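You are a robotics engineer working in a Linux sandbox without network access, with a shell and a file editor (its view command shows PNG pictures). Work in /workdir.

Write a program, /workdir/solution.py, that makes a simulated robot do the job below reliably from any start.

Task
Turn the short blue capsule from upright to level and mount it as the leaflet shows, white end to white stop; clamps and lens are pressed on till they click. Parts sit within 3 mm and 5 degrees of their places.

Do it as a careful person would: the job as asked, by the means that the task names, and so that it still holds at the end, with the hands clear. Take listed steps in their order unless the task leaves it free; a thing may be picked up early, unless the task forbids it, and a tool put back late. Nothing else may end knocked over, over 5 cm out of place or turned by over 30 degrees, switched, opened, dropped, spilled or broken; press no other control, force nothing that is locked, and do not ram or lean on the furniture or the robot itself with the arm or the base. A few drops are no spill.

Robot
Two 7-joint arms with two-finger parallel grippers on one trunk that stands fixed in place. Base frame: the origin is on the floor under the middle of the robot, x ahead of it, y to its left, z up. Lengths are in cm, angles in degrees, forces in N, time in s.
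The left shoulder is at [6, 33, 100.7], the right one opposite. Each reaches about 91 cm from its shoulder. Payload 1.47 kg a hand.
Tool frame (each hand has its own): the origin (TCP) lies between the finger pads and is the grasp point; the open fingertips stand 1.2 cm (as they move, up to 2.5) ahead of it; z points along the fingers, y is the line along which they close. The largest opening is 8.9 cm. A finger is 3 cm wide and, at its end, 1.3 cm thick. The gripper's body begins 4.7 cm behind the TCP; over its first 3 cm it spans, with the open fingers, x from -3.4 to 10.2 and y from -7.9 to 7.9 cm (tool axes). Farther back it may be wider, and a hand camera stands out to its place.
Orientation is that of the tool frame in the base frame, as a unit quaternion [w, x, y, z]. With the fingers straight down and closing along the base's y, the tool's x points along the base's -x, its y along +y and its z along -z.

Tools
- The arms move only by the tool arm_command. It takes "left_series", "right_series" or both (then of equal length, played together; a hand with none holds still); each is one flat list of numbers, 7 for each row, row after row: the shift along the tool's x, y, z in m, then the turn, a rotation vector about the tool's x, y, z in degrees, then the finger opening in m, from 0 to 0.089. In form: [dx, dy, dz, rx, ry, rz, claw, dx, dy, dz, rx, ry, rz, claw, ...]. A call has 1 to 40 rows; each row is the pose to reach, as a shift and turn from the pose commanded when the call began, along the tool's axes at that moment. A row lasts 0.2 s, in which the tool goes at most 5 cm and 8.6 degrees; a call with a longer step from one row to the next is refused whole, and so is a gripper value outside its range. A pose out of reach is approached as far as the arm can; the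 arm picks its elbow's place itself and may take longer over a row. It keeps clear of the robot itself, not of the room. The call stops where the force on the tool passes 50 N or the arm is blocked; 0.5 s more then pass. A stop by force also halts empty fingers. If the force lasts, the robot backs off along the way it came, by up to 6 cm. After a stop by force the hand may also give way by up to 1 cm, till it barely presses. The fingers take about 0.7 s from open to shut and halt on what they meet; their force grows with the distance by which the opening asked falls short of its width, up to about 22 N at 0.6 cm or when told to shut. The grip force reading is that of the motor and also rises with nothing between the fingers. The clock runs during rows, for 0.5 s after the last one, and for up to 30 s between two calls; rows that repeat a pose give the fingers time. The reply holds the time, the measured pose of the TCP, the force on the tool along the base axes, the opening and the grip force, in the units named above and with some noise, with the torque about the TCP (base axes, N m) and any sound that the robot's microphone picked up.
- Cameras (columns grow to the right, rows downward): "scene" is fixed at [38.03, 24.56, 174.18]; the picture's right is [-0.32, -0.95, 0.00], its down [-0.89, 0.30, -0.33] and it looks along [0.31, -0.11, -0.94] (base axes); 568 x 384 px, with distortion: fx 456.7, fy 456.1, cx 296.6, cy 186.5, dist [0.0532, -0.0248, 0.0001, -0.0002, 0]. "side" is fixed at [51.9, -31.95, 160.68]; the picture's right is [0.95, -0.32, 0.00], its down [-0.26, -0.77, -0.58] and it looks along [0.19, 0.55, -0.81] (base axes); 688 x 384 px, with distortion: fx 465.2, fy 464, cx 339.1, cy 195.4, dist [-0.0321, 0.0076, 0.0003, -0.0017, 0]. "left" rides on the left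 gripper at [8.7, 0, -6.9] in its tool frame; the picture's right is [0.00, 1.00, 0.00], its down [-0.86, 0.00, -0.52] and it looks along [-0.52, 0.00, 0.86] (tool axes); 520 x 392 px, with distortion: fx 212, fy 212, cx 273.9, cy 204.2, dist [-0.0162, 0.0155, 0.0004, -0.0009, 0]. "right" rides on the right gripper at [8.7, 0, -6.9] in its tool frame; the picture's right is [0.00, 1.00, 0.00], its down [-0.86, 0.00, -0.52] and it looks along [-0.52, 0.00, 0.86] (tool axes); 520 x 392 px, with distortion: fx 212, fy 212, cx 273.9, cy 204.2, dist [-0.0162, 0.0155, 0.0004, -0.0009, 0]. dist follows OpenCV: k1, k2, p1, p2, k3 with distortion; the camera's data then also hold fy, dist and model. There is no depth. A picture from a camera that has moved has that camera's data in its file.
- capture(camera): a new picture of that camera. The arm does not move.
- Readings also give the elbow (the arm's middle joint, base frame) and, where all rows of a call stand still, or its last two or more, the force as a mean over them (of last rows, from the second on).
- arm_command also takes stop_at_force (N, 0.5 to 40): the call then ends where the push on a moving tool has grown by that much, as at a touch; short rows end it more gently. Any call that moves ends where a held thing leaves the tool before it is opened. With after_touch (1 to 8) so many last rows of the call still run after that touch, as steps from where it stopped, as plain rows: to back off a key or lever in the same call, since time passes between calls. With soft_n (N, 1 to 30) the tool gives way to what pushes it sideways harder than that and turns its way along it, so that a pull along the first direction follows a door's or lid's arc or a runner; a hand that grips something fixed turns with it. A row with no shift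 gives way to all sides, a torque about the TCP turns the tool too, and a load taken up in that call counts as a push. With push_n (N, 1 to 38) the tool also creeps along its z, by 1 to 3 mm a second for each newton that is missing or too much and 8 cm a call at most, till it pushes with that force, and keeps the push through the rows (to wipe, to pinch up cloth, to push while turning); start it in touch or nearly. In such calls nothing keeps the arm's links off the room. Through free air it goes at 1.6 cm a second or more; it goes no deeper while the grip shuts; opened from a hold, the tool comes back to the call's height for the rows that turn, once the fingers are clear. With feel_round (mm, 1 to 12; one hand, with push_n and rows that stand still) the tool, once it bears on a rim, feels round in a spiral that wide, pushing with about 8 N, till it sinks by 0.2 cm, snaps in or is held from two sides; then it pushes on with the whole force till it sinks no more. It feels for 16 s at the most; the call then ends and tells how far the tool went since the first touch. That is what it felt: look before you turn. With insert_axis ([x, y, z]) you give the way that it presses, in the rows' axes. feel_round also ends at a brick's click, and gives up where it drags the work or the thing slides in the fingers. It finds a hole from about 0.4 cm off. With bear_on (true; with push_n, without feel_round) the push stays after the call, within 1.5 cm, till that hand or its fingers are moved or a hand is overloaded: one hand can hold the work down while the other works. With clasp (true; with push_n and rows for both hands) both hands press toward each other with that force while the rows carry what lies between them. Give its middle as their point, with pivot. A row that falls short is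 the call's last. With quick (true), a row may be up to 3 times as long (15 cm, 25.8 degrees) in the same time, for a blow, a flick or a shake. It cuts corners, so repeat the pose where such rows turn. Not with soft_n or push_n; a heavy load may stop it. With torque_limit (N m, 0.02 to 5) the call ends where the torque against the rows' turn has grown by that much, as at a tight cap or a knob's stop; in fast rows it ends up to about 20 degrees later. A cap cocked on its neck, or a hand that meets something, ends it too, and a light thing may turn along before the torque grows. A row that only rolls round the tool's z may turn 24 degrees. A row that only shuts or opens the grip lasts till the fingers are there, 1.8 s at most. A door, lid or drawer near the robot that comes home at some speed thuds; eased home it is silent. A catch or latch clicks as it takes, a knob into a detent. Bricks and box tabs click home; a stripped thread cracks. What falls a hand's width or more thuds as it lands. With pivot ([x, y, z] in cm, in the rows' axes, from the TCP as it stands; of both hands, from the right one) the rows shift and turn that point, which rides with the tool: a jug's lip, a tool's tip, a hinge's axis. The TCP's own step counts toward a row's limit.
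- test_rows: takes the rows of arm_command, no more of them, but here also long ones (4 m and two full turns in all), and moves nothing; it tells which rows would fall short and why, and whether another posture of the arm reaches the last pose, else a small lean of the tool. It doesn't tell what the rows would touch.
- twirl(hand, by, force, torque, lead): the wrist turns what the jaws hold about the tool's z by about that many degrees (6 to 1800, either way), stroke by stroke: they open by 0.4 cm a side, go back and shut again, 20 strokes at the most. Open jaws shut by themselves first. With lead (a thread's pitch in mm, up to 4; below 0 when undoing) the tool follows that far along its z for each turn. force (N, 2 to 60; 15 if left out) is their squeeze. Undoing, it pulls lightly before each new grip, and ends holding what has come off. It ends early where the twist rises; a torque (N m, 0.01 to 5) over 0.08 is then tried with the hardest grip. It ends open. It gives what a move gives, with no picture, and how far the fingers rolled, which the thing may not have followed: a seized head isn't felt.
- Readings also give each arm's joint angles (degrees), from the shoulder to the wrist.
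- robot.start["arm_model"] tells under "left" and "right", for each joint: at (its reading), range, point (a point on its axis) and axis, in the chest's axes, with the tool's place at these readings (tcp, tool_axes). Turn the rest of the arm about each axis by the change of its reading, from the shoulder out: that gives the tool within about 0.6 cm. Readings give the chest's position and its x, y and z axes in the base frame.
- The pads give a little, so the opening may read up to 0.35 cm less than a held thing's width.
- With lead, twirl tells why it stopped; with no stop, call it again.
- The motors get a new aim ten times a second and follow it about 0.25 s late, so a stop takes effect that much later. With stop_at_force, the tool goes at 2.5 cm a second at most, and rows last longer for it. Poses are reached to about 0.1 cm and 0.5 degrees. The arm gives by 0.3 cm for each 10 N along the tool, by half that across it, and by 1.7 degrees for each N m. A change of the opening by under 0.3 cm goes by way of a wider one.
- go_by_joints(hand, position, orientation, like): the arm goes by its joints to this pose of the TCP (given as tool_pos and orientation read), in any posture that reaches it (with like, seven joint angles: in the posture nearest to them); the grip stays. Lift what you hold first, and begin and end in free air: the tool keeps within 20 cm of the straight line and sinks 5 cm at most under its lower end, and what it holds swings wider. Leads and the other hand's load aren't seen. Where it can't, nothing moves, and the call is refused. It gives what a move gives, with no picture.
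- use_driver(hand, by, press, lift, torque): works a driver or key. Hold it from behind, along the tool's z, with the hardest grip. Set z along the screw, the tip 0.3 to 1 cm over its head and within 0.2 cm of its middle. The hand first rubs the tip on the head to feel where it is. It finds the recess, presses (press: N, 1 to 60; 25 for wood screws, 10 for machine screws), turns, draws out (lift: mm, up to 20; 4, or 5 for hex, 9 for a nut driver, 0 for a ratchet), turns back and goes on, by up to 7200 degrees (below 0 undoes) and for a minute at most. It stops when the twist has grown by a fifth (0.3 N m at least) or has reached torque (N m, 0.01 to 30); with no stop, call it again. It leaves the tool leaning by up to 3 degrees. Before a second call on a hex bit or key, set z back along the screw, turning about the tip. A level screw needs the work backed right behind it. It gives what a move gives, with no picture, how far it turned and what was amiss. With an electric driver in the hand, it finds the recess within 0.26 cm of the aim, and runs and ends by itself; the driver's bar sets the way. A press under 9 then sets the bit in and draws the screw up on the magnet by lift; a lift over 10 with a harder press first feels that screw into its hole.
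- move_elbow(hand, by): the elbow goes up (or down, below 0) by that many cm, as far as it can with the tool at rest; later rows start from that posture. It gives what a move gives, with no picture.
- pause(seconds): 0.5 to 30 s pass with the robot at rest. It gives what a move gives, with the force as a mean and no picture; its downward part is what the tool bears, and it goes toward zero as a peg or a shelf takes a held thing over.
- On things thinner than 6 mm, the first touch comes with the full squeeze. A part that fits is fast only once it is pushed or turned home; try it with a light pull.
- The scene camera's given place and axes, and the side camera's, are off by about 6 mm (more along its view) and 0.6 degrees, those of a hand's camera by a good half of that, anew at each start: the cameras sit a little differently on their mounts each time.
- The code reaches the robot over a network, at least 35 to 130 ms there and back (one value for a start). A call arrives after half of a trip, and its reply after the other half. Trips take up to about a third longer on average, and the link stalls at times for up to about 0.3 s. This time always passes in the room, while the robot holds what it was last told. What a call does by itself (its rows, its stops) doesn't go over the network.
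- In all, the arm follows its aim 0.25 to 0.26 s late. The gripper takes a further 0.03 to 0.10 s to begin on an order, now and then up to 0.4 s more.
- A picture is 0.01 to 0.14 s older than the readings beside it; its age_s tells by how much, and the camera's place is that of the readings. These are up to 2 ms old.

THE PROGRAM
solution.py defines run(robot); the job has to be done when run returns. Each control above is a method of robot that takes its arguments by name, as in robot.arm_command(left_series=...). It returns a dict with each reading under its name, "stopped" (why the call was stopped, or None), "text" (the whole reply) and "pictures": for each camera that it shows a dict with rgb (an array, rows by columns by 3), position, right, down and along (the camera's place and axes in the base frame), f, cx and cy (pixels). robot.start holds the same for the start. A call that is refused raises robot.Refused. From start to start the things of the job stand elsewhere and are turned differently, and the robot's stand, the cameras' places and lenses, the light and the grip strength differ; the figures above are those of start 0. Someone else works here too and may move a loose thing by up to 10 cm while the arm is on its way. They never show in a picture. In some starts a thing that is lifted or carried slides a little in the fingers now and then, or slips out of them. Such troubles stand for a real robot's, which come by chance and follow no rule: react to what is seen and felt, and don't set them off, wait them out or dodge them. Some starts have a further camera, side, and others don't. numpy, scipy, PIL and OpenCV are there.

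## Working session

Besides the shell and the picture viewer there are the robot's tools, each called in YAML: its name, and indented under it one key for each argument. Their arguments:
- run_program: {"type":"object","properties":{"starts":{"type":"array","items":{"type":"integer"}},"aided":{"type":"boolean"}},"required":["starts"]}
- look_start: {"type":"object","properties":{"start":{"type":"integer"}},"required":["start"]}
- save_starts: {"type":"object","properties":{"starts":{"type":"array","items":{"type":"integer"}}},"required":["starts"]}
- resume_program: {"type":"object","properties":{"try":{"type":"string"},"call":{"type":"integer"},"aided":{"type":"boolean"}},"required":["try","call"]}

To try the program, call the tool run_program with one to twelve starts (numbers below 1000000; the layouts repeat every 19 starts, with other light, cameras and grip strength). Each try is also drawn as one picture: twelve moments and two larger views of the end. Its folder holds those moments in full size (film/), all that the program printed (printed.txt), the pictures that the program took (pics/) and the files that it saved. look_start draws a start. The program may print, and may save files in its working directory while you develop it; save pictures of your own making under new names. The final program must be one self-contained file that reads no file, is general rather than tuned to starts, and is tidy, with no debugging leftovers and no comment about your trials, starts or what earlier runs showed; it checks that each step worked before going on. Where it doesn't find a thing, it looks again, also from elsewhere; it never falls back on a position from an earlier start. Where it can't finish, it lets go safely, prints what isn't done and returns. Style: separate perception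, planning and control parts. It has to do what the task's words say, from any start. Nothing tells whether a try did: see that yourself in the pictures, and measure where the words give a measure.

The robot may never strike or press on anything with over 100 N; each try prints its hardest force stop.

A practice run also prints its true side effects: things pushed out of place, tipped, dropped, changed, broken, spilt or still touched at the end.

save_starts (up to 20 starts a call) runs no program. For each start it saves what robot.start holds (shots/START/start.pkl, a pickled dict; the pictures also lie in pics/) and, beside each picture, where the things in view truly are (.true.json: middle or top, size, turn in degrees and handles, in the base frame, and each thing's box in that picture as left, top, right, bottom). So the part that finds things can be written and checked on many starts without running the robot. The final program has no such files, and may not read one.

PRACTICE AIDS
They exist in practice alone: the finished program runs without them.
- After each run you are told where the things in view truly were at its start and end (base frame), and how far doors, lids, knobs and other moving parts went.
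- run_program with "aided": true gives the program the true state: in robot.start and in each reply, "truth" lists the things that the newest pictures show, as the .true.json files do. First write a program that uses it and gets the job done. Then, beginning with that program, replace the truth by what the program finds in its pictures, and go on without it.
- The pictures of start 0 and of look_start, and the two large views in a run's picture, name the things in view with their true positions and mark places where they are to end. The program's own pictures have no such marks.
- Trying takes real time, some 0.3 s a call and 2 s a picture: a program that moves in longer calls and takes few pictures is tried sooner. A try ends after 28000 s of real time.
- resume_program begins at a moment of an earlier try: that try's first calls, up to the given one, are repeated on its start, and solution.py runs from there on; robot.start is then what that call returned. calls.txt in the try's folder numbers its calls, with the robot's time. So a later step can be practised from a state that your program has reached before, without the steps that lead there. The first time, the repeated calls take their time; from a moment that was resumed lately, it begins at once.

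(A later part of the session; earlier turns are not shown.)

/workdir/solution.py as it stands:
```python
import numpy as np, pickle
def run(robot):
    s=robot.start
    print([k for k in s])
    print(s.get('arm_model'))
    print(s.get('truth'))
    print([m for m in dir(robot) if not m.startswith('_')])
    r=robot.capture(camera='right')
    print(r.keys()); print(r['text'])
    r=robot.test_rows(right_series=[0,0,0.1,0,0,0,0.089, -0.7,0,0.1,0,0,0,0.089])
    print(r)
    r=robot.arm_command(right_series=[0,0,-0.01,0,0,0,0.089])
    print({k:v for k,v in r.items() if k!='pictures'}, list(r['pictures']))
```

View /workdir/m1.png

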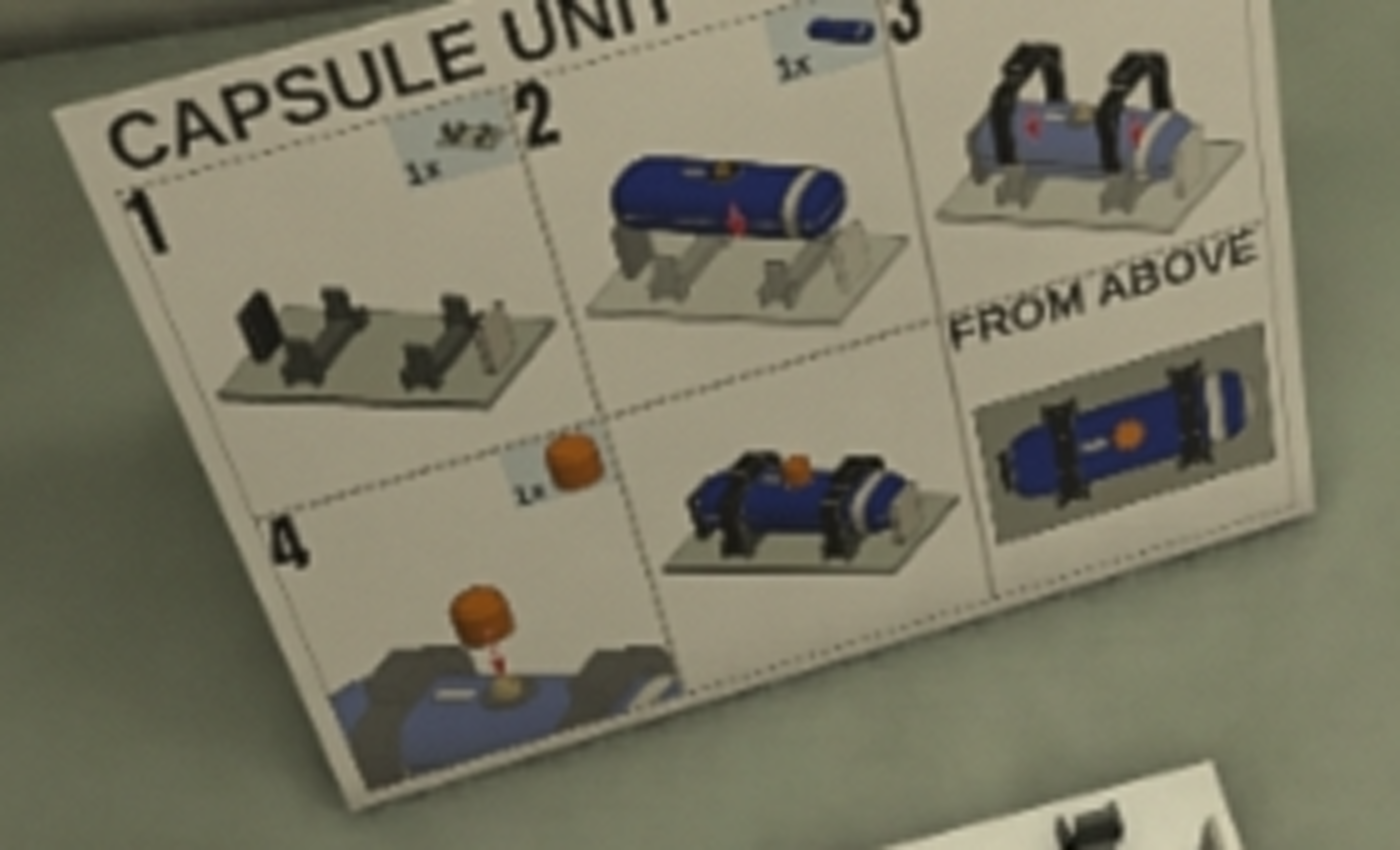

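View /workdir/m2.png

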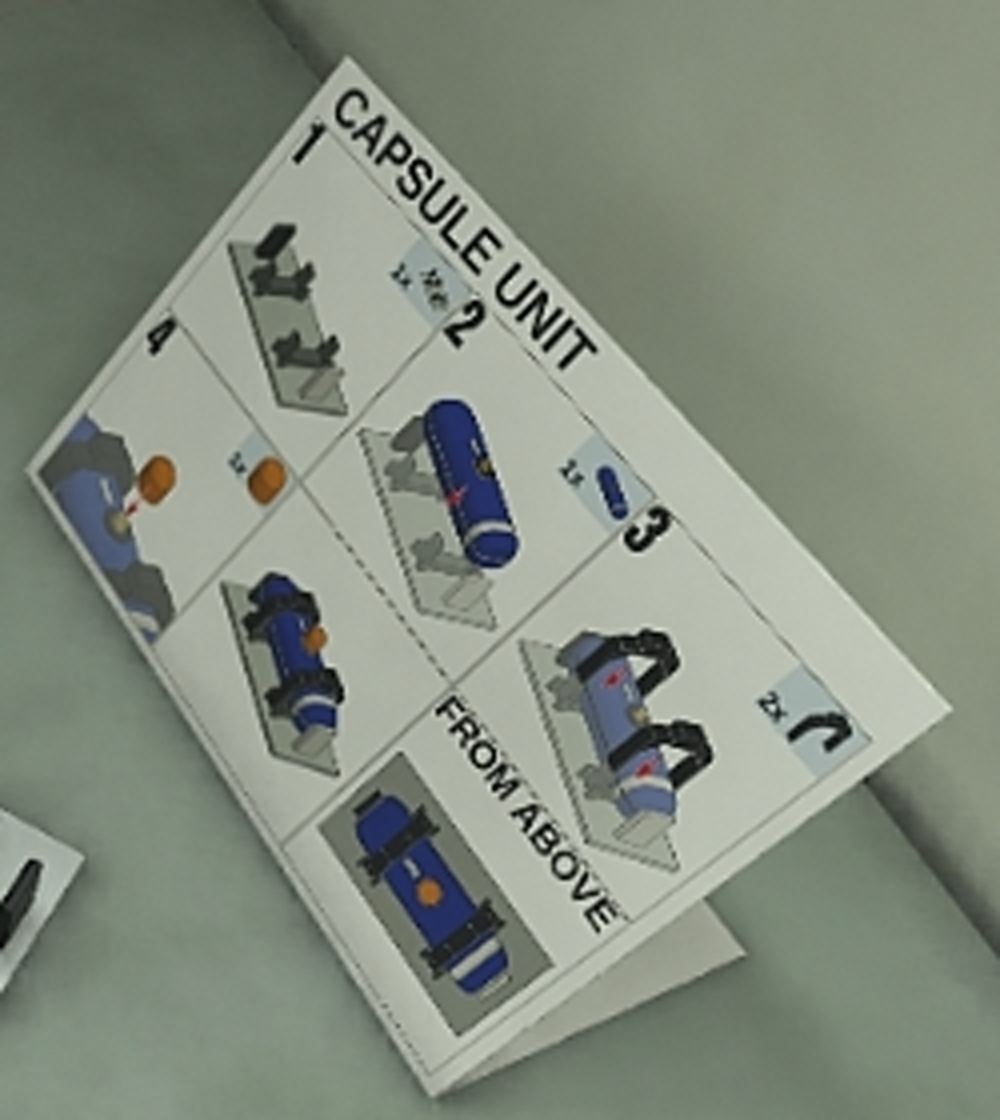

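run_program:
  starts: [0]
  aided: true

```text
start 0: the program ran to its end; ended at 1 s after 3 calls; force stops 0; side effects: none; picture: runs/002_start0/film.png
truly, at the start (base frame, cm): capsule bracket middle [71.2, 9.4, 76.6], turned 128.0 degrees; short blue capsule middle [60.4, -7.0, 82.5], turned -173.0 degrees; black strap clamp middle [66.9, 38.8, 77.5], turned -77.0 degrees; black strap clamp middle [63.8, 25.6, 77.5], turned -88.0 degrees; orange lens middle [68.0, 46.0, 75.1], turned -35.0 degrees
truly, at the end (base frame, cm): capsule bracket middle [71.2, 9.4, 76.6], turned 128.0 degrees; short blue capsule middle [60.4, -7.0, 82.5], turned -173.0 degrees; black strap clamp middle [66.9, 38.8, 77.5], turned -77.0 degrees; black strap clamp middle [63.8, 25.6, 77.5], turned -88.0 degrees; orange lens middle [68.0, 46.0, 75.1], turned -35.0 degrees
5.1], 'size': [2.2, 2.2, 2.2], 'yaw': -35.0, 'tilt': 0, 'foot_top_z': [74.0, 76.1]}], 'pictures': {}}
{'stopped': None, 'text': "clock: 0.9\nleft_tool_pos: [39.61, 35.97, 104.22]\nleft_orientation: [0.0, 0.001, 1.0, -0.001]\nleft_wrist_force: [0.3, -0.3, 0.3]\nleft_wrist_torque: [0.01, 0.02, 0.0]\nleft_gripper_width: 8.92\nleft_finger_force: 0.0\nleft_joint angles: [-56.6, -38.2, 38.5, 129.6, 22.8, 82.6, 152.2]\nleft_elbow: [0.64, 18.94, 126.26]\nright_tool_pos: [38.51, -7.65, 108.55]\nright_orientation: [0.0, 0.001, 1.0, 0.0]\nright_wrist_force: [-0.5, 0.0, -0.2]\nright_wrist_torque: [-0.02, 0.02, -0.01]\nright_gripper_width: 8.89\nright_finger_force: 0.1\nright_joint angles: [40.3, -12.9, -2.1, 111.0, -0.5, 81.9, -141.6]\nright_elbow: [4.87, -34.28, 130.52]\nright joints allow a turn about the tool's z of: [320.0, -30.0]\nchest position: [-0.03, -0.05, 100.66]\nchest axes: [[1.0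, 0.0, 0.0], [0.0, 1.0, 0.0], [0.0, 0.0, 1.0]]", 'clock': 0.9, 'left_tool_pos': [39.61, 35.97, 104.22], 'left_orientation': [0.0, 0.001, 1.0, -0.001], 'left_wrist_force': [0.3, -0.3, 0.3], 'left_wrist_torque': [0.01, 0.02, 0.0], 'left_gripper_width': 8.92, 'left_finger_force': 0.0, 'left_joint angles': [-56.6, -38.2, 38.5, 129.6, 22.8, 82.6, 152.2], 'left_elbow': [0.64, 18.94, 126.26], 'right_tool_pos': [38.51, -7.65, 108.55], 'right_orientation': [0.0, 0.001, 1.0, 0.0], 'right_wrist_force': [-0.5, 0.0, -0.2], 'right_wrist_torque': [-0.02, 0.02, -0.01], 'right_gripper_width': 8.89, 'right_finger_force': 0.1, 'right_joint angles': [40.3, -12.9, -2.1, 111.0, -0.5, 81.9, -141.6], 'right_elbow': [4.87, -34.28, 130.52], "right joints allow a turn about the tool's z of": [320.0, -30.0], 'chest position': [-0.03, -0.05, 100.66], 'chest axes': [[1.0, 0.0, 0.0], [0.0, 1.0, 0.0], [0.0, 0.0, 1.0]], 'truth': [{'name': 'capsule bracket', 'centre': [71.2, 9.4, 76.6], 'size': [21.0, 11.0, 5.2], 'yaw': 128.0, 'tilt': 0, 'foot_top_z': [74.0, 79.2]}, {'name': 'short blue capsule', 'centre': [60.4, -7.0, 82.5], 'size': [17.0, 5.6, 5.2], 'yaw': -173.0, 'tilt': 90, 'foot_top_z': [74.0, 91.0]}, {'name': 'black strap clamp', 'centre': [66.9, 38.8, 77.5], 'size': [1.6, 7.8, 7.1], 'yaw': -77.0, 'tilt': 0, 'foot_top_z': [74.0, 81.1]}, {'name': 'black strap clamp', 'centre': [63.8, 25.6, 77.5], 'size': [1.6, 7.8, 7.1], 'yaw': -88.0, 'tilt': 0, 'foot_top_z': [74.0, 81.1]}, {'name': 'orange lens', 'centre': [68.0, 46.0, 75.1], 'size': [2.2, 2.2, 2.2], 'yaw': -35.0, 'tilt': 0, 'foot_top_z': [74.0, 76.1]}]} []
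```

```bash
cd /workdir; ls -R runs | head -40; cat runs/002_start0/printed.txt | cut -c1-4000; cat runs/002_start0/calls.txt
```

```text
runs:
002_start0

runs/002_start0:
calls.txt
film
film.png
pics
printed.txt
solution.py

runs/002_start0/film:
00_0s.png
01_0s.png
02_0s.png
03_0s.png
04_0s.png
05_0s.png
06_1s.png
07_1s.png
08_1s.png
09_1s.png
10_1s.png
11_1s.png

runs/002_start0/pics:
000_left.json
000_left.png
000_right.json
000_right.png
000_scene.json
000_scene.png
000_side.json
000_side.png
001_right.json
001_right.png
['stopped', 'text', 'clock', 'left_tool_pos', 'left_orientation', 'left_wrist_force', 'left_wrist_torque', 'left_gripper_width', 'left_finger_force', 'left_joint angles', 'left_elbow', 'right_tool_pos', 'right_orientation', 'right_wrist_force', 'right_wrist_torque', 'right_gripper_width', 'right_finger_force', 'right_joint angles', 'right_elbow', 'chest position', 'chest axes', 'truth', 'pictures', 'arm_model']
{'left': {'at': [-56.64, -38.2, 38.46, 129.62, 22.82, 82.63, 152.22], 'range': [[-175.0, 175.0], [-116.0, 118.0], [-175.0, 175.0], [-3.0, 181.0], [-175.0, 175.0], [-95.0, 178.0], [-175.0, 175.0]], 'point': [[6.0, 33.0, 0.0], [6.0, 33.0, 0.0], [-3.96, 17.87, 23.03], [0.54, 18.77, 25.57], [32.81, 32.35, 28.26], [32.81, 32.35, 28.26], [39.54, 35.89, 18.56]], 'axis': [[0.0, 0.0, -1.0], [-0.8352, 0.5499, 0.0], [0.34, 0.5165, -0.7859], [-0.3852, 0.8389, 0.3846], [-0.8777, -0.4618, 0.1282], [-0.4656, 0.885, -0.0001], [-0.0002, 0.0, 1.0]], 'slides': [False, False, False, False, False, False, False], 'tcp': [39.54, 35.89, 3.58], 'tool_axes': [[-1.0, 0.0004, -0.0002], [0.0004, 1.0, 0.0], [0.0002, 0.0, -1.0]]}, 'right': {'at': [40.36, -13.1, -2.04, 112.8, -0.47, 80.3, -141.52], 'range': [[-175.0, 175.0], [-116.0, 118.0], [-175.0, 175.0], [-3.0, 181.0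], [-175.0, 175.0], [-95.0, 178.0], [-175.0, 175.0]], 'point': [[6.0, -33.0, 0.0], [6.0, -33.0, 0.0], [0.94, -37.3, 28.54], [4.95, -34.13, 29.73], [32.45, -12.38, 31.59], [32.45, -12.38, 31.59], [38.4, -7.65, 21.89]], 'axis': [[0.0, 0.0, 1.0], [-0.6476, 0.762, 0.0], [-0.1727, -0.1468, 0.974], [-0.6208, 0.7839, 0.0081], [0.7719, 0.613, -0.1685], [-0.6219, 0.7831, 0.0], [0.0, 0.0, -1.0]], 'slides': [False, False, False, False, False, False, False], 'tcp': [38.4, -7.65, 6.91], 'tool_axes': [[-1.0, 0.0004, 0.0], [0.0004, 1.0, 0.0], [0.0, 0.0, -1.0]]}}
[{'name': 'capsule bracket', 'centre': [71.2, 9.4, 76.6], 'size': [21.0, 11.0, 5.2], 'yaw': 128.0, 'tilt': 0, 'foot_top_z': [74.0, 79.2]}, {'name': 'short blue capsule', 'centre': [60.4, -7.0, 82.5], 'size': [17.0, 5.6, 5.2], 'yaw': -173.0, 'tilt': 90, 'foot_top_z': [74.0, 91.0]}, {'name': 'black strap clamp', 'centre': [66.9, 38.8, 77.5], 'size': [1.6, 7.8, 7.1], 'yaw': -77.0, 'tilt': 0, 'foot_top_z': [74.0, 81.1]}, {'name': 'black strap clamp', 'centre': [63.8, 25.6, 77.5], 'size': [1.6, 7.8, 7.1], 'yaw': -88.0, 'tilt': 0, 'foot_top_z': [74.0, 81.1]}, {'name': 'orange lens', 'centre': [68.0, 46.0, 75.1], 'size': [2.2, 2.2, 2.2], 'yaw': -35.0, 'tilt': 0, 'foot_top_z': [74.0, 76.1]}]
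['Refused', 'start']
dict_keys(['stopped', 'text', 'taken', 'truth', 'pictures'])
taken
{'stopped': None, 'text': 'right hand would fall short: row 2 (row 2: the arm is stretched; short by 38.1 cm and 0.0 degrees; no clear posture reaches the last pose from here)', 'right hand would fall short': 'row 2 (row 2: the arm is stretched; short by 38.1 cm and 0.0 degrees; no clear posture reaches the last pose from here)', 'truth': [{'name': 'capsule bracket', 'centre': [71.2, 9.4, 76.6], 'size': [21.0, 11.0, 5.2], 'yaw': 128.0, 'tilt': 0, 'foot_top_z': [74.0, 79.2]}, {'name': 'short blue capsule', 'centre': [60.4, -7.0, 82.5], 'size': [17.0, 5.6, 5.2], 'yaw': -173.0, 'tilt': 90, 'foot_top_z': [74.0, 91.0]}, {'name': 'black strap clamp', 'centre': [66.9, 38.8, 77.5], 'size': [1.6, 7.8, 7.1], 'yaw': -77.0, 'tilt': 0, 'foot_top_z': [74.0, 81.1]}, {'name': 'black strap clamp', 'centre': [63.8, 25.6, 77.5], 'size': [1.6, 7.8, 7.1], 'yaw': -88.0, 'tilt': 0, 'foot_top_z': [74.0, 81.1]}, {'name': 'orange lens', 'centre': [68.0, 46.0, 75.1], 'size': [2.2, 2.2, 2.2], 'yaw': -35.0, 'tilt': 0, 'foot_top_z': [74.0, 76.1]}], 'pictures': {}}
{'stopped': None, 'text': "clock: 0.9\nleft_tool_pos: [39.61, 35.97, 104.22]\nleft_orientation: [0.0, 0.001, 1.0, -0.001]\nleft_wrist_force: [0.3, -0.3, 0.3]\nleft_wrist_torque: [0.01, 0.02, 0.0]\nleft_gripper_width: 8.92\nleft_finger_force: 0.0\nleft_joint angles: [-56.6, -38.2, 38.5, 129.6, 22.8, 82.6, 152.2]\nleft_elbow: [0.64, 18.94, 126.26]\nright_tool_pos: [38.51, -7.65, 108.55]\nright_orientation: [0.0, 0.001, 1.0, 0.0]\nright_wrist_force: [-0.5, 0.0, -0.2]\nright_wrist_torque: [-0.02, 0.02, -0.01]\nright_gripper_width: 8.89\nright_finger_force: 0.1\nright_joint angles: [40.3, -12.9, -2.1, 111.0, -0.5, 81.9, -141.6]\nright_elbow: [4.87, -34.28, 130.52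]\nright joints allow a turn about the tool's z of: [320.0, -30.0]\nchest position: [-0.03, -0.05, 100.66]\nchest axes: [[1.0, 0.0, 0.0], [0.0, 1.0, 0.0], [0.0, 0.0, 1.0]]", 'clock': 0.9, 'left_tool_pos': [39.61, 35.97, 104.22], 'left_orientation': [0.0, 0.001, 1.0, -0.001], 'left_wrist_force': [0.3, -0.3, 0.3], 'left_wrist_torque': [0.01, 0.02, 0.0], 'left_gripper_width': 8.92, 'left_finger_force': 0.0, 'left_joint angles': [-56.6, -38.2, 38.5, 129.6, 22.8, 82.6, 152.2], 'left_elbow': [0.64, 18.94, 126.26], 'right_tool_pos': [38.51, -7.65, 108.55], 'right_orientation': [0.0, 0.001, 1.0, 0.0], 'right_wrist_force': [-0.5, 0.0, -0.2], 'right_wrist_torque': [-0.02, 0.02, -0.01], 'right_gripper_width': 8.89, 'right_finger_force': 0.1, 'right_joint angles': [40.3, -12.9, -2.1, 111.0, -0.5, 81.9, -141.6], 'right_elbow': [4.87, -34.28, 130.52], "right joints allow a turn about the tool's z of": [320.0, -30.0], 'chest position': [-0.03, -0.05, 100.66], 'chest axes': [[1.0, 0.0, 0.0], [0.0, 1.0, 0.0], [0.0, 0.0, 1.0]], 'truth': [{'name': 'capsule bracket', 'centre': [71.2, 9.4, 76.6], 'size': [21.0, 11.0, 5.2], 'yaw': 128.0, 'tilt': 0, 'foot_top_z': [74.0, 79.2]}, {'name': 'short blue capsule', 'centre': [60.4, -7.0, 82.5], 'size': [17.0, 5.6, 5.2], 'yaw': -173.0, 'tilt': 90, 'foot_top_z': [74.0, 91.0]}, {'name': 'black strap clamp', 'centre': [66.9, 38.8, 77.5], 'size': [1.6, 7.8, 7.1], 'yaw': -77.0, 'tilt': 0, 'foot_top_z': [74.0, 81.1]}, {'name': 'black strap clamp', 'centre': [63.8, 25.6, 77.5], 'size': [1.6, 7.8, 7.1], 'yaw': -88.0, 'tilt': 0, 'foot_top_z': [74.0, 81.1]}, {'name': 'orange lens', 'centre': [68.0, 46.0, 75.1], 'size': [2.2, 2.2, 2.2], 'yaw': -35.0, 'tilt': 0, 'foot_top_z': [74.0, 76.1]}]} []
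1 0.1 s capture
2 0.2 s test_rows
3 0.9 s arm_command
```

```bash
mkdir -p /workdir/dev && cd /workdir/dev && cat > base.py <<'E'
import numpy as np, pickle
from scipy.spatial.transform import Rotation as Rot
def T_of(R,p):
    T=np.eye(4); T[:3,:3]=R; T[:3,3]=p; return T
def q2R(q): return Rot.from_quat([q[1],q[2],q[3],q[0]]).as_matrix()
def R2q(R):
    x,y,z,w=Rot.from_matrix(R).as_quat(); return [float(w),float(x),float(y),float(z)]
def rot(ax,deg): return Rot.from_euler(ax,deg,degrees=True).as_matrix()
DOWN=np.diag([-1.,1,-1])
class Dev:
    def __init__(s,robot):
        s.r=robot; s.last=robot.start; s.claw={h:min(0.089,robot.start[h+'_gripper_width']/100) for h in('left','right')}; s.log=[]
    def pose(s,h): return T_of(q2R(s.last[h+'_orientation']),s.last[h+'_tool_pos'])
    def rows(s,h,T,claw=None,v=4.0,w=8.0,hold=0,T0=None):
        if T0 is None: T0=s.pose(h)
        D=np.linalg.inv(T0)@T
        rv=Rot.from_matrix(D[:3,:3]).as_rotvec(degrees=True)
        n=int(max(1,np.ceil(np.linalg.norm(D[:3,3])/v),np.ceil(np.linalg.norm(rv)/w)))
        if claw is not None: s.claw[h]=claw
        out=[]
        for i in list(range(1,n+1))+[n]*hold:
            out+=list(D[:3,3]*i/n/100)+list(rv*i/n)+[s.claw[h]]
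        return [float(x) for x in out]
    def move(s,h,T,claw=None,v=4.0,w=8.0,hold=0,**kw):
        r=s.r.arm_command(**{h+'_series':s.rows(h,T,claw,v,w,hold)},**kw); s.last=r
        E=np.linalg.inv(T)@s.pose(h)
        print('move',h,np.round(T[:3,3],2),'err',np.round(s.pose(h)[:3,3]-T[:3,3],2),np.round(Rot.from_matrix(E[:3,:3]).as_rotvec(degrees=True),2),'stop',r['stopped'],'F',r[h+'_wrist_force'],'w',r[h+'_gripper_width'],r[h+'_finger_force'],'q',r[h+'_joint angles'],[l for l in r['text'].split('\n') if not l.startswith(('left_','right_','chest','clock','right joints','left joints'))])
        return r
    def goj(s,h,T,like=None):
        kw={} if like is None else {'like':[float(x) for x in like]}
        r=s.r.go_by_joints(hand=h,position=[float(x) for x in T[:3,3]],orientation=R2q(T[:3,:3]),**kw); s.last=r
        print('goj',h,np.round(T[:3,3],2),'err',np.round(s.pose(h)[:3,3]-T[:3,3],2),'stop',r['stopped'],'q',r[h+'_joint angles'],r['clock'])
        return r
    def snap(s,cam,tag=''):
        r=s.r.capture(camera=cam); p=r['pictures'][cam]
        s.log.append(dict(tag=tag,cam=cam,pic=p,truth=r.get('truth'),read={k:v for k,v in s.last.items() if k not in('pictures','text','truth')}))
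        return p
    def save(s): pickle.dump(s.log,open('log.pkl','wb'))
CAM=np.array([8.7,0,-6.9]); ALONG=np.array([-0.5179,0,0.8555])
def view_pose(target,dist,R):
    return T_of(R,np.asarray(target)-R@(CAM+ALONG*dist))
def thing(r,name): return [t for t in r['truth'] if name in t['name']]
E
cat > e1.py <<'E'
def run(robot):
    d=Dev(robot); s=robot.start
    b=thing(s,'bracket')[0]; c=thing(s,'blue')[0]; cl=thing(s,'clamp'); le=thing(s,'lens')[0]
    # left looks at the clamp, lens, bracket
    for tgt,dist,yaw,pit in [(cl[0]['centre'],22,0,0),(cl[0]['centre'],17,60,-15),(cl[0]['centre'],16,90,0),(le['centre'],17,0,0),(le['centre'],16,0,-20),(b['centre'],24,0,0),(b['centre'],20,0,-15),(b['centre'],20,-52,-10),(b['centre'],20,38,-10)]:
        R=rot('z',yaw)@rot('y',pit)@DOWN
        T=view_pose(tgt,dist,R)
        Tu=d.pose('left'); Tu[2,3]=max(Tu[2,3],95); d.move('left',Tu)
        Tu=T.copy(); Tu[2,3]=max(T[2,3],95); d.move('left',Tu)
        d.move('left',T,hold=2); d.snap('left')
    d.snap('scene'); d.snap('side')
    d.save()
E
cat base.py e1.py > ../solution.py
```

```text
(no output)
```

run_program:
  starts: [0]
  aided: true

```text
start 0: the program ran to its end; ended at 41 s after 38 calls; force stops 0; side effects: none; picture: runs/003_start0/film.png
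truly, at the start (base frame, cm): capsule bracket middle [71.2, 9.4, 76.6], turned 128.0 degrees; short blue capsule middle [60.4, -7.0, 82.5], turned -173.0 degrees; black strap clamp middle [66.9, 38.8, 77.5], turned -77.0 degrees; black strap clamp middle [63.8, 25.6, 77.5], turned -88.0 degrees; orange lens middle [68.0, 46.0, 75.1], turned -35.0 degrees
truly, at the end (base frame, cm): capsule bracket middle [71.2, 9.4, 76.6], turned 128.0 degrees; short blue capsule middle [60.4, -7.0, 82.5], turned -173.0 degrees; black strap clamp middle [66.9, 38.8, 77.5], turned -77.0 degrees; black strap clamp middle [63.8, 25.6, 77.5], turned -88.0 degrees; orange lens middle [68.0, 46.0, 75.1], turned -35.0 degrees; leaflet middle [100.3, 9.1, 87.3], turned -86.0 degrees
2 q [-131.6, -96.9, 81.5, 107.7, 110.8, 89.3, 122.8] []
move left [65.78 45.77 95.  ] err [-0.05  0.26 -0.11] [0.   0.11 0.  ] stop None F [-0.6, 0.4, -0.6] w 8.92 0.0 q [-135.7, -86.2, 69.7, 101.4, 98.9, 98.1, 124.8] []
move left [67.47  9.4  95.  ] err [0.36 0.22 0.2 ] [ 0.34 -0.23 -0.11] stop None F [-0.3, -0.2, 0.3] w 8.92 0.0 q [-128.3, -79.4, 71.6, 55.8, 91.8, 111.0, 174.8] []
move left [67.47  9.4  90.23] err [ 0.04  0.02 -0.09] [-0.34  0.   -0.34] stop None F [-0.6, -0.8, -0.1] w 8.92 0.0 q [-124.3, -85.6, 71.5, 63.0, 94.2, 108.5, 172.9] []
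move left [67.51  9.42 95.  ] err [-0.09 -0.23 -0.02] [-0.   -0.    0.11] stop None F [0.4, -0.1, 0.0] w 8.92 0.0 q [-127.5, -80.2, 70.7, 56.2, 92.0, 111.5, 175.1] []
move left [66.96  9.4  95.  ] err [ 0.52 -0.1   0.17] [-0.14 12.94 -0.21] stop None F [-0.6, 0.9, -0.9] w 8.92 0.1 q [-124.7, -81.2, 69.9, 60.9, 92.1, 109.7, 173.5] ['left hand out of reach, approached as far as the arm can: row 1 (row 1: the arm would meet the other arm; short by 0.2 cm and 5.0 degrees)']
move left [66.96  9.4  86.03] err [-0.08  0.04 -0.08] [ 0.   -0.06  0.  ] stop None F [-0.3, 0.0, 0.1] w 8.92 0.2 q [-108.0, -99.6, 70.0, 90.0, 103.9, 95.1, 166.1] []
move left [66.88  9.44 95.  ] err [-0.01 -0.12  0.05] [-0.1  -0.    0.13] stop None F [0.7, 0.1, -0.1] w 8.92 0.0 q [-116.3, -99.0, 53.8, 84.1, 108.4, 109.6, 168.6] []
move left [69.1  12.08 95.  ] err [-0.01 -0.   -0.24] [ 0.05 -0.11  0.04] stop None F [-0.4, 0.8, -0.1] w 8.92 0.1 q [-127.6, -90.5, 59.0, 72.0, 111.5, 115.0, 116.2] []
move left [69.1  12.08 86.37] err [-0.09  0.17 -0.03] [ 0.05 -0.11  0.04] stop None F [-1.0, -0.2, -0.1] w 8.92 0.1 q [-123.7, -99.9, 62.9, 79.7, 116.0, 110.4, 114.3] []
move left [69.01 12.25 95.  ] err [-0.08 -0.12  0.06] [-0.  0.  0.] stop None F [-0.3, -0.1, 1.0] w 8.92 0.0 q [-127.8, -90.7, 58.4, 72.0, 112.0, 115.6, 116.4] []
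move left [68.52  7.3  95.  ] err [0.24 1.73 0.11] [ 6.17  0.08 34.01] stop None F [0.8, 0.7, -0.3] w 8.92 0.1 q [-122.8, -91.3, 57.8, 69.6, 104.7, 109.5, 175.4] ['left hand out of reach, approached as far as the arm can: row 8 (row 8: the arm would meet the other arm; short by 0.3 cm and 5.0 degrees)']
move left [68.52  7.3  86.37] err [0.24 1.72 8.75] [6.080e+00 3.000e-02 3.425e+01] stop None F [-0.2, -0.1, -0.6] w 8.92 0.2 q [-122.8, -91.3, 57.8, 69.6, 104.8, 109.5, 175.3] ['left hand out of reach, approached as far as the arm can: row 1 (row 1: joint 7 at its end (1 is at the shoulder); short by 1.8 cm and 7.0 degrees)']
```

```bash
cd /workdir; ls runs/003_start0 runs/003_start0/pics; cut -c1-260 runs/003_start0/printed.txt | head -16; cat > dev/mont.py <<'E'
import cv2,numpy as np,sys
def mont(ims,out,cols=3,scale=1):
    h=max(i.shape[0] for i in ims); w=max(i.shape[1] for i in ims)
    ims=[np.pad(i,((0,h-i.shape[0]),(0,w-i.shape[1]),(0,0))) for i in ims]
    while len(ims)%cols: ims.append(np.zeros_like(ims[0]))
    m=np.vstack([np.hstack(ims[r:r+cols]) for r in range(0,len(ims),cols)])
    if scale!=1: m=cv2.resize(m,None,fx=scale,fy=scale,interpolation=cv2.INTER_CUBIC if scale>1 else cv2.INTER_AREA)
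    cv2.imwrite(out,m)
if __name__=='__main__':
    mont([cv2.imread(f) for f in sys.argv[4:]],sys.argv[1],int(sys.argv[2]),float(sys.argv[3]))
E
python3 dev/mont.py m1.png 3 1 runs/003_start0/pics/00[1-9]_left.png
```

```text
runs/003_start0:
calls.txt
film
film.png
log.pkl
pics
printed.txt
solution.py

runs/003_start0/pics:
000_left.json
000_left.png
000_right.json
000_right.png
000_scene.json
000_scene.png
000_side.json
000_side.png
005_left.json
005_left.png
009_left.json
009_left.png
014_left.json
014_left.png
019_left.json
019_left.png
023_left.json
023_left.png
029_left.json
029_left.png
033_left.json
033_left.png
038_left.json
038_left.png
043_left.json
043_left.png
044_scene.json
044_scene.png
045_side.json
045_side.png
move left [ 39.61  35.97 104.22] err [-0.02  0.02  0.01] [0. 0. 0.] stop None F [0.3, -0.3, 0.3] w 8.92 0.1 q [-56.6, -38.2, 38.5, 129.6, 22.8, 82.6, 152.2] []
move left [64.21 38.8  95.  ] err [-0.18 -0.08  0.34] [0.11 0.   0.  ] stop None F [0.2, 0.5, -0.8] w 8.92 0.1 q [-133.5, -56.1, 95.1, 85.4, 55.9, 88.3, 143.1] []
move left [64.21 38.8  89.42] err [ 0.12  0.07 -0.2 ] [0.11 0.   0.  ] stop None F [0.0, 0.1, 0.0] w 8.92 0.0 q [-133.1, -60.1, 98.8, 90.1, 59.8, 82.4, 141.1] []
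move left [64.33 38.87 95.  ] err [ 0.06 -0.05  0.14] [0. 0. 0.] stop None F [0.3, -0.5, 0.3] w 8.92 0.0 q [-133.8, -56.4, 95.3, 85.2, 56.1, 88.2, 143.1] []
move left [65.86 37.   95.  ] err [-0.61  0.58 -0.13] [ 2.64  4.57 21.69] stop None F [-0.5, -1.0, 0.1] w 8.92 0.0 q [-132.2, -91.9, 62.5, 90.9, 90.3, 107.4, 175.3] ['left hand out of reach, approached as far as the arm can: row 6 (row 6: joint 7 at its end (1
move left [65.86 37.   84.86] err [-0.62  0.59 10.02] [ 2.74  4.63 21.68] stop None F [-0.2, 0.4, 0.1] w 8.92 0.1 q [-132.3, -91.9, 62.5, 90.9, 90.3, 107.4, 175.2] ['left hand out of reach, approached as far as the arm can: row 1 (row 1: joint 7 at its end (1 
move left [65.24 37.59 95.  ] err [ 0.04 -0.15 -0.01] [ 0.04 -0.11 -0.01] stop None F [-0.1, 1.3, 0.9] w 8.92 0.1 q [-132.3, -91.7, 62.4, 90.8, 90.2, 107.5, 175.2] []
move left [66.9  39.21 95.  ] err [-1.62 -1.77 -0.02] [  2.6  -10.16  51.79] stop None F [0.7, 0.6, -0.6] w 8.92 0.1 q [-132.3, -91.8, 62.4, 90.8, 90.2, 107.5, 175.2] ['left hand out of reach, approached as far as the arm can: row 1 (row 1: joint 7 at its end 
move left [66.9  39.21 84.29] err [-1.62 -1.77 10.69] [  2.6  -10.16  51.79] stop None F [0.1, 0.1, -0.2] w 8.92 0.1 q [-132.3, -91.8, 62.4, 90.8, 90.2, 107.5, 175.2] ['left hand out of reach, approached as far as the arm can: row 1 (row 1: joint 7 at its end 
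move left [65.28 37.44 95.  ] err [-0.16  0.13  0.04] [-0.  0. -0.] stop None F [-0.3, -1.2, -0.5] w 8.92 0.0 q [-132.2, -91.8, 62.4, 91.1, 90.2, 107.5, 175.0] []
move left [67.9 46.  95. ] err [-0.15 -0.07 -0.11] [ 0.   -0.11  0.  ] stop None F [-0.5, 1.1, 0.1] w 8.92 0.1 q [-153.9, -82.9, 68.1, 68.5, 91.4, 112.9, 136.5] []
move left [67.9  46.   82.74] err [0.27 0.15 0.03] [0.11 0.   0.  ] stop None F [0.6, 0.1, 0.0] w 8.92 0.2 q [-149.3, -94.6, 73.9, 77.9, 98.1, 104.7, 134.6] []
move left [68.17 46.15 95.  ] err [ 0.14 -0.14  0.09] [-0.11 -0.   -0.11] stop None F [-0.2, -0.5, -0.8] w 8.92 0.0 q [-155.1, -82.4, 68.0, 66.2, 91.8, 113.2, 137.6] []
move left [66.07 46.   95.  ] err [-0.06  0.09  0.  ] [0.25 0.08 0.07] stop None F [0.0, 0.7, 0.8] w 8.92 0.1 q [-137.3, -89.2, 67.3, 101.0, 102.1, 101.4, 125.5] []
move left [66.07 46.   81.62] err [-0.29 -0.23 -0.  ] [-0.3   0.08  0.29] stop None F [0.3, 0.2, 0.3] w 8.92 0.2 q [-131.6, -96.9, 81.5, 107.7, 110.8, 89.3, 122.8] []
move left [65.78 45.77 95.  ] err [-0.05  0.26 -0.11] [0.   0.11 0.  ] stop None F [-0.6, 0.4, -0.6] w 8.92 0.0 q [-135.7, -86.2, 69.7, 101.4, 98.9, 98.1, 124.8] []
```

View /workdir/m1.png

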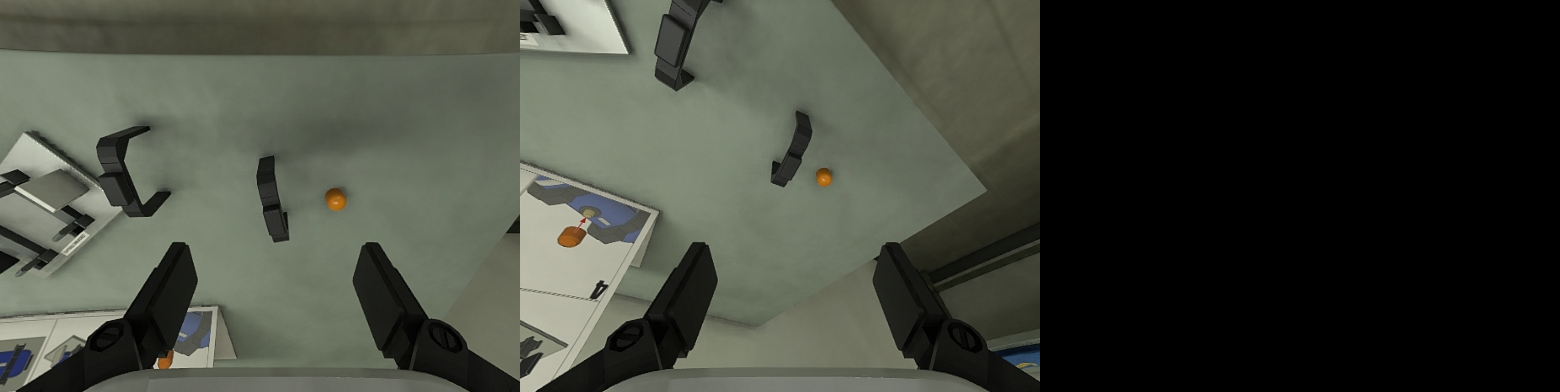

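View /workdir/runs/003_start0/film.png

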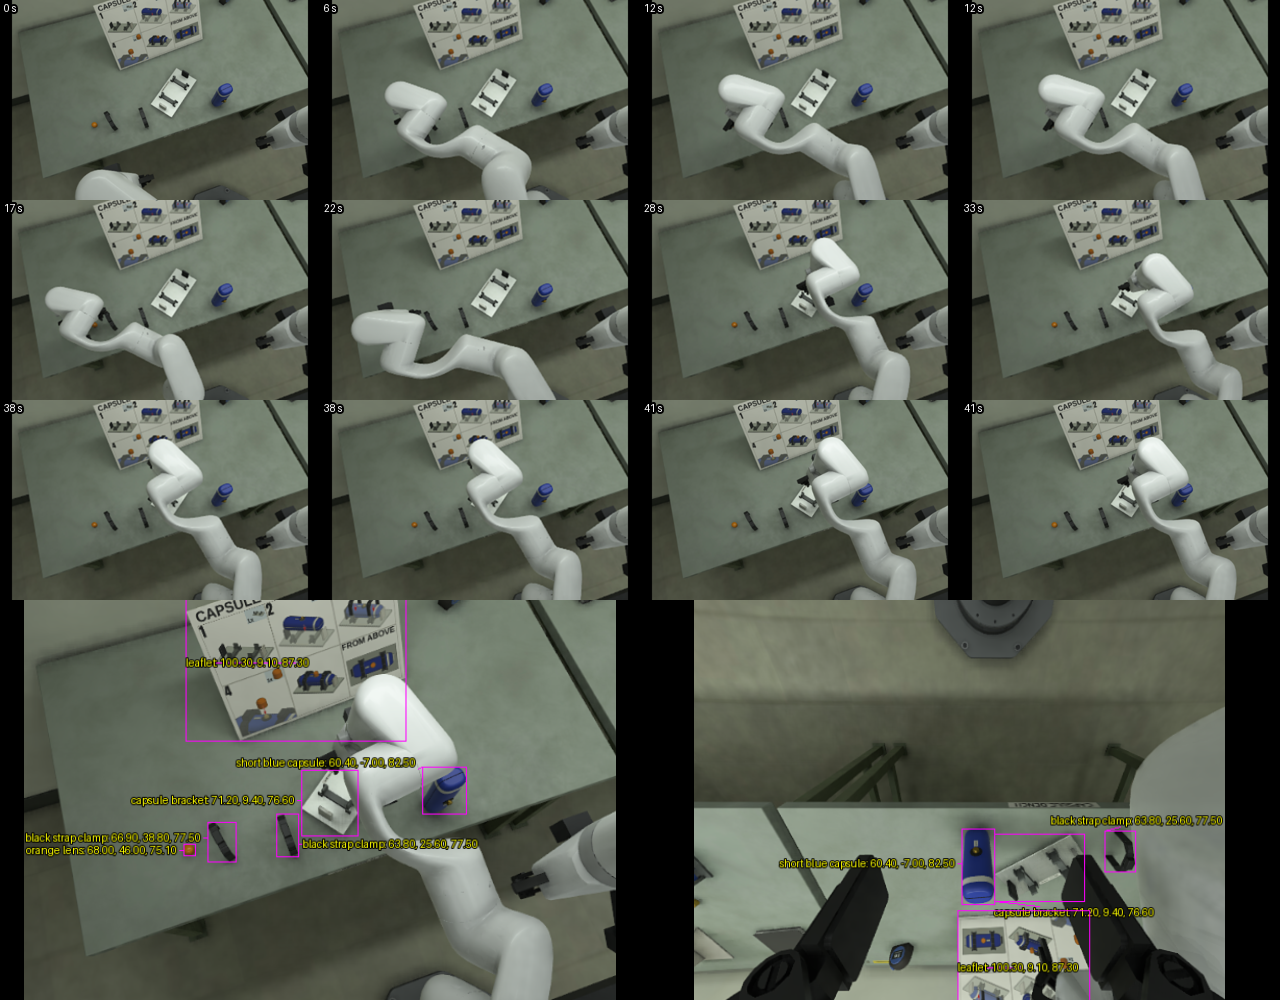

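```bash
cd /workdir; python3 -c "
import cv2,sys
sys.path.insert(0,'dev')
from mont import mont
P='runs/003_start0/pics/'
mont([cv2.imread(P+'%03d_left.png'%i)[40:300,120:430] for i in (29,33,38,43)],'m1.png',2,2.5)
a=cv2.imread(P+'005_left.png'); b=cv2.imread(P+'023_left.png'); c=cv2.imread(P+'019_left.png')
g=lambda x:(255*(x/255.)**0.6).astype('uint8')
mont([g(a[100:240,70:210]),g(b[130:270,200:340]),g(c[130:270,200:340])],'m2.png',3,3.5)
"
```

```text
(no output)
```

View /workdir/m1.png

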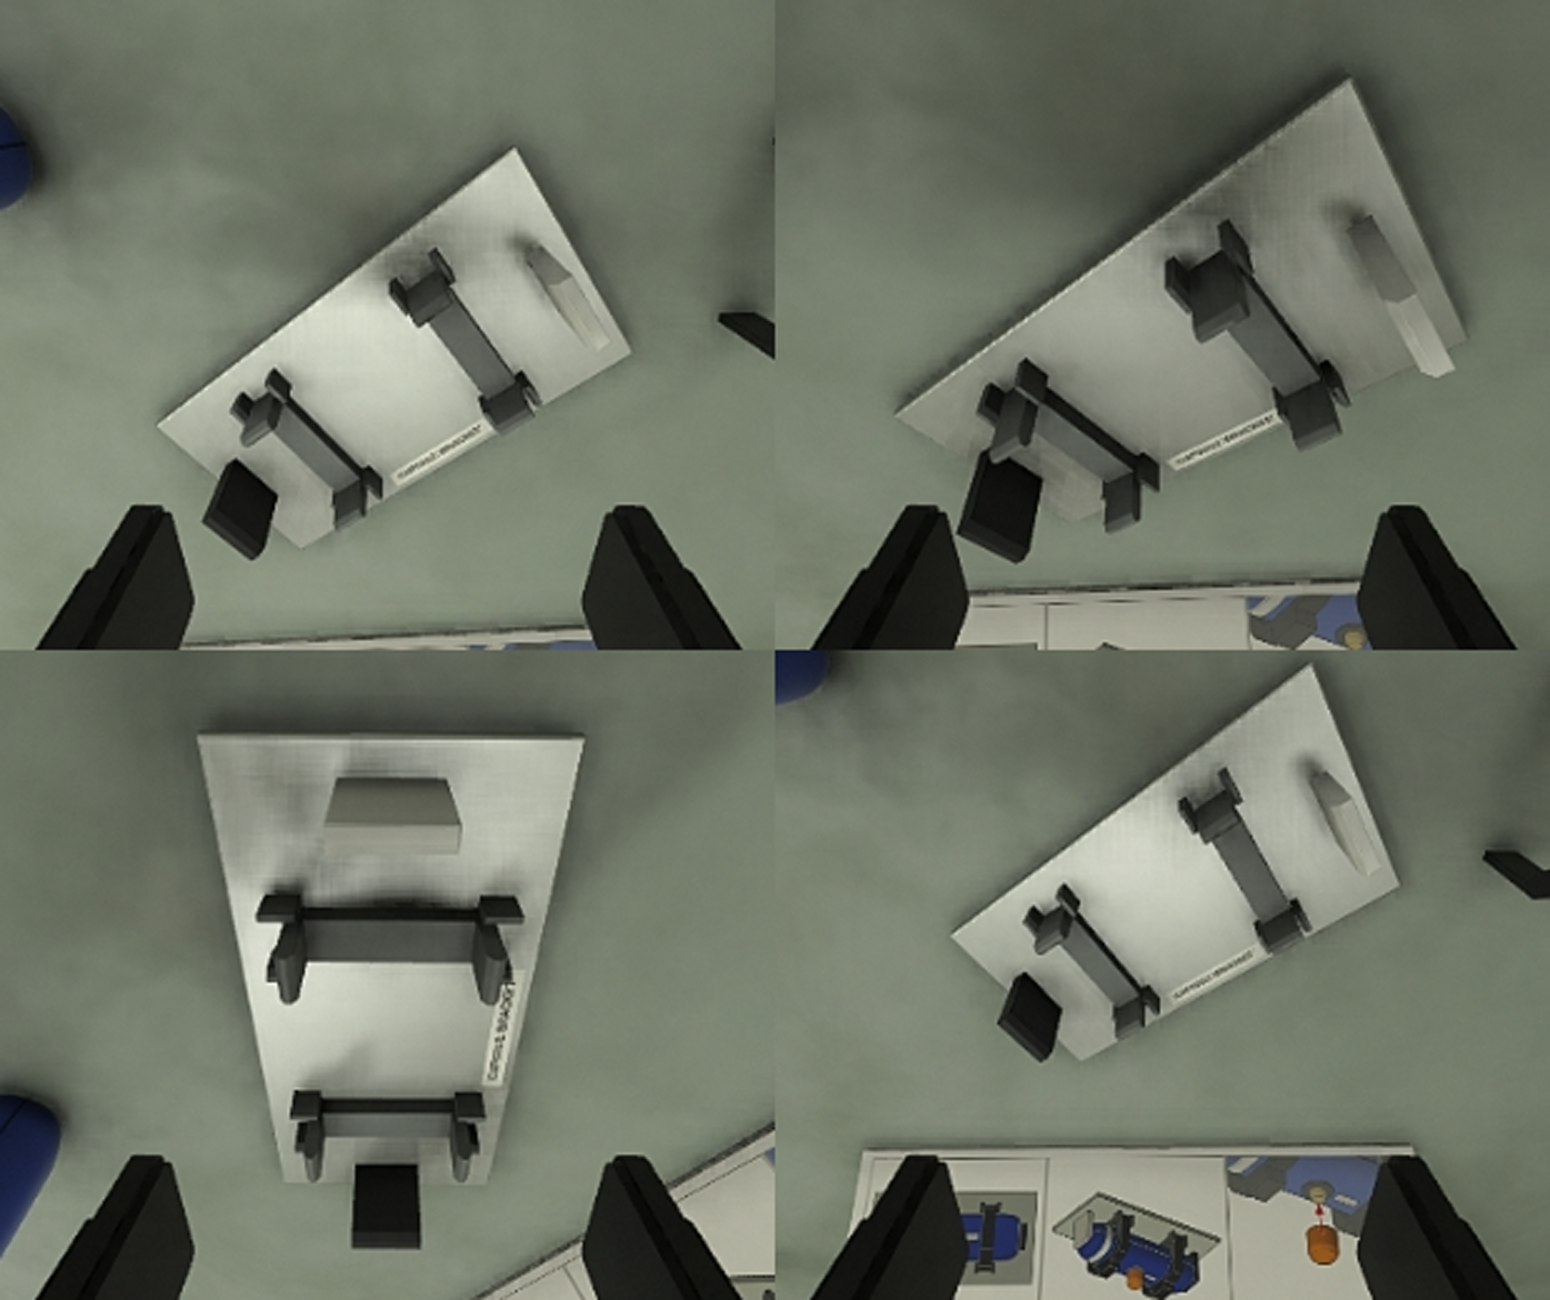

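View /workdir/m2.png

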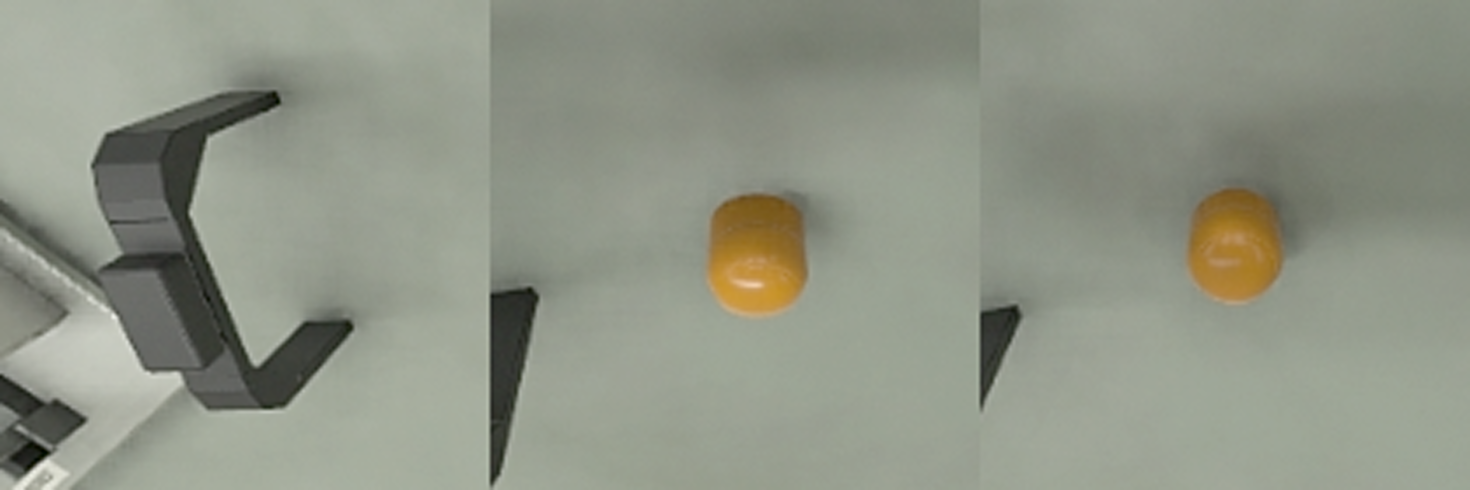

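```bash
cd /workdir/dev; sed -n 2p ../runs/002_start0/printed.txt > armmodel.txt; cat > k0.py <<'E'
import numpy as np,re
from scipy.spatial.transform import Rotation as Rot
np.set_printoptions(precision=3,suppress=True,linewidth=150)
M=eval(open('armmodel.txt').read())
for h in M:
    m=M[h]; P=np.array(m['point']); A=np.array(m['axis']); A/=np.linalg.norm(A,axis=1)[:,None]
    T=np.eye(4)
    for i in range(7):
        print(h,i,T[:3,:3]@P[i]+T[:3,3],T[:3,:3]@A[i])
        R=Rot.from_rotvec(A[i]*np.radians(-m['at'][i])).as_matrix(); E=np.eye(4); E[:3,:3]=R; E[:3,3]=P[i]-R@P[i]; T=T@E
    print(T[:3,:3]@m['tcp']+T[:3,3]); print(T[:3,:3]@np.array(m['tool_axes']).T)
E
python3 k0.py
```

```text
left 0 [ 6. 33.  0.] [ 0.  0. -1.]
left 1 [ 6. 33.  0.] [0. 1. 0.]
left 2 [ 6.007 32.999 29.3  ] [-0.  0. -1.]
left 3 [11.252 32.997 29.301] [ 0.  1. -0.]
left 4 [ 3.506 32.994 63.55 ] [-0. -0. -1.]
left 5 [ 3.506 32.994 63.55 ] [0. 1. 0.]
left 6 [-4.097 32.995 73.251] [ 0.  0. -1.]
[-4.101 32.994 88.231]
[[-1. -0. -0.]
 [ 0. -1. -0.]
 [-0. -0.  1.]]
right 0 [  6. -33.   0.] [0. 0. 1.]
right 1 [  6. -33.   0.] [-0.  1.  0.]
right 2 [  6.001 -33.     29.302] [-0. -0.  1.]
right 3 [ 11.249 -32.994  29.304] [-0.  1.  0.]
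right 4 [  3.504 -33.003  63.549] [-0. -0.  1.]
right 5 [  3.504 -33.003  63.549] [-0.  1.  0.]
right 6 [ -4.099 -33.001  73.248] [-0. -0.  1.]
[ -4.101 -33.002  88.228]
[[-1.  0. -0.]
 [-0. -1. -0.]
 [-0. -0.  1.]]
```

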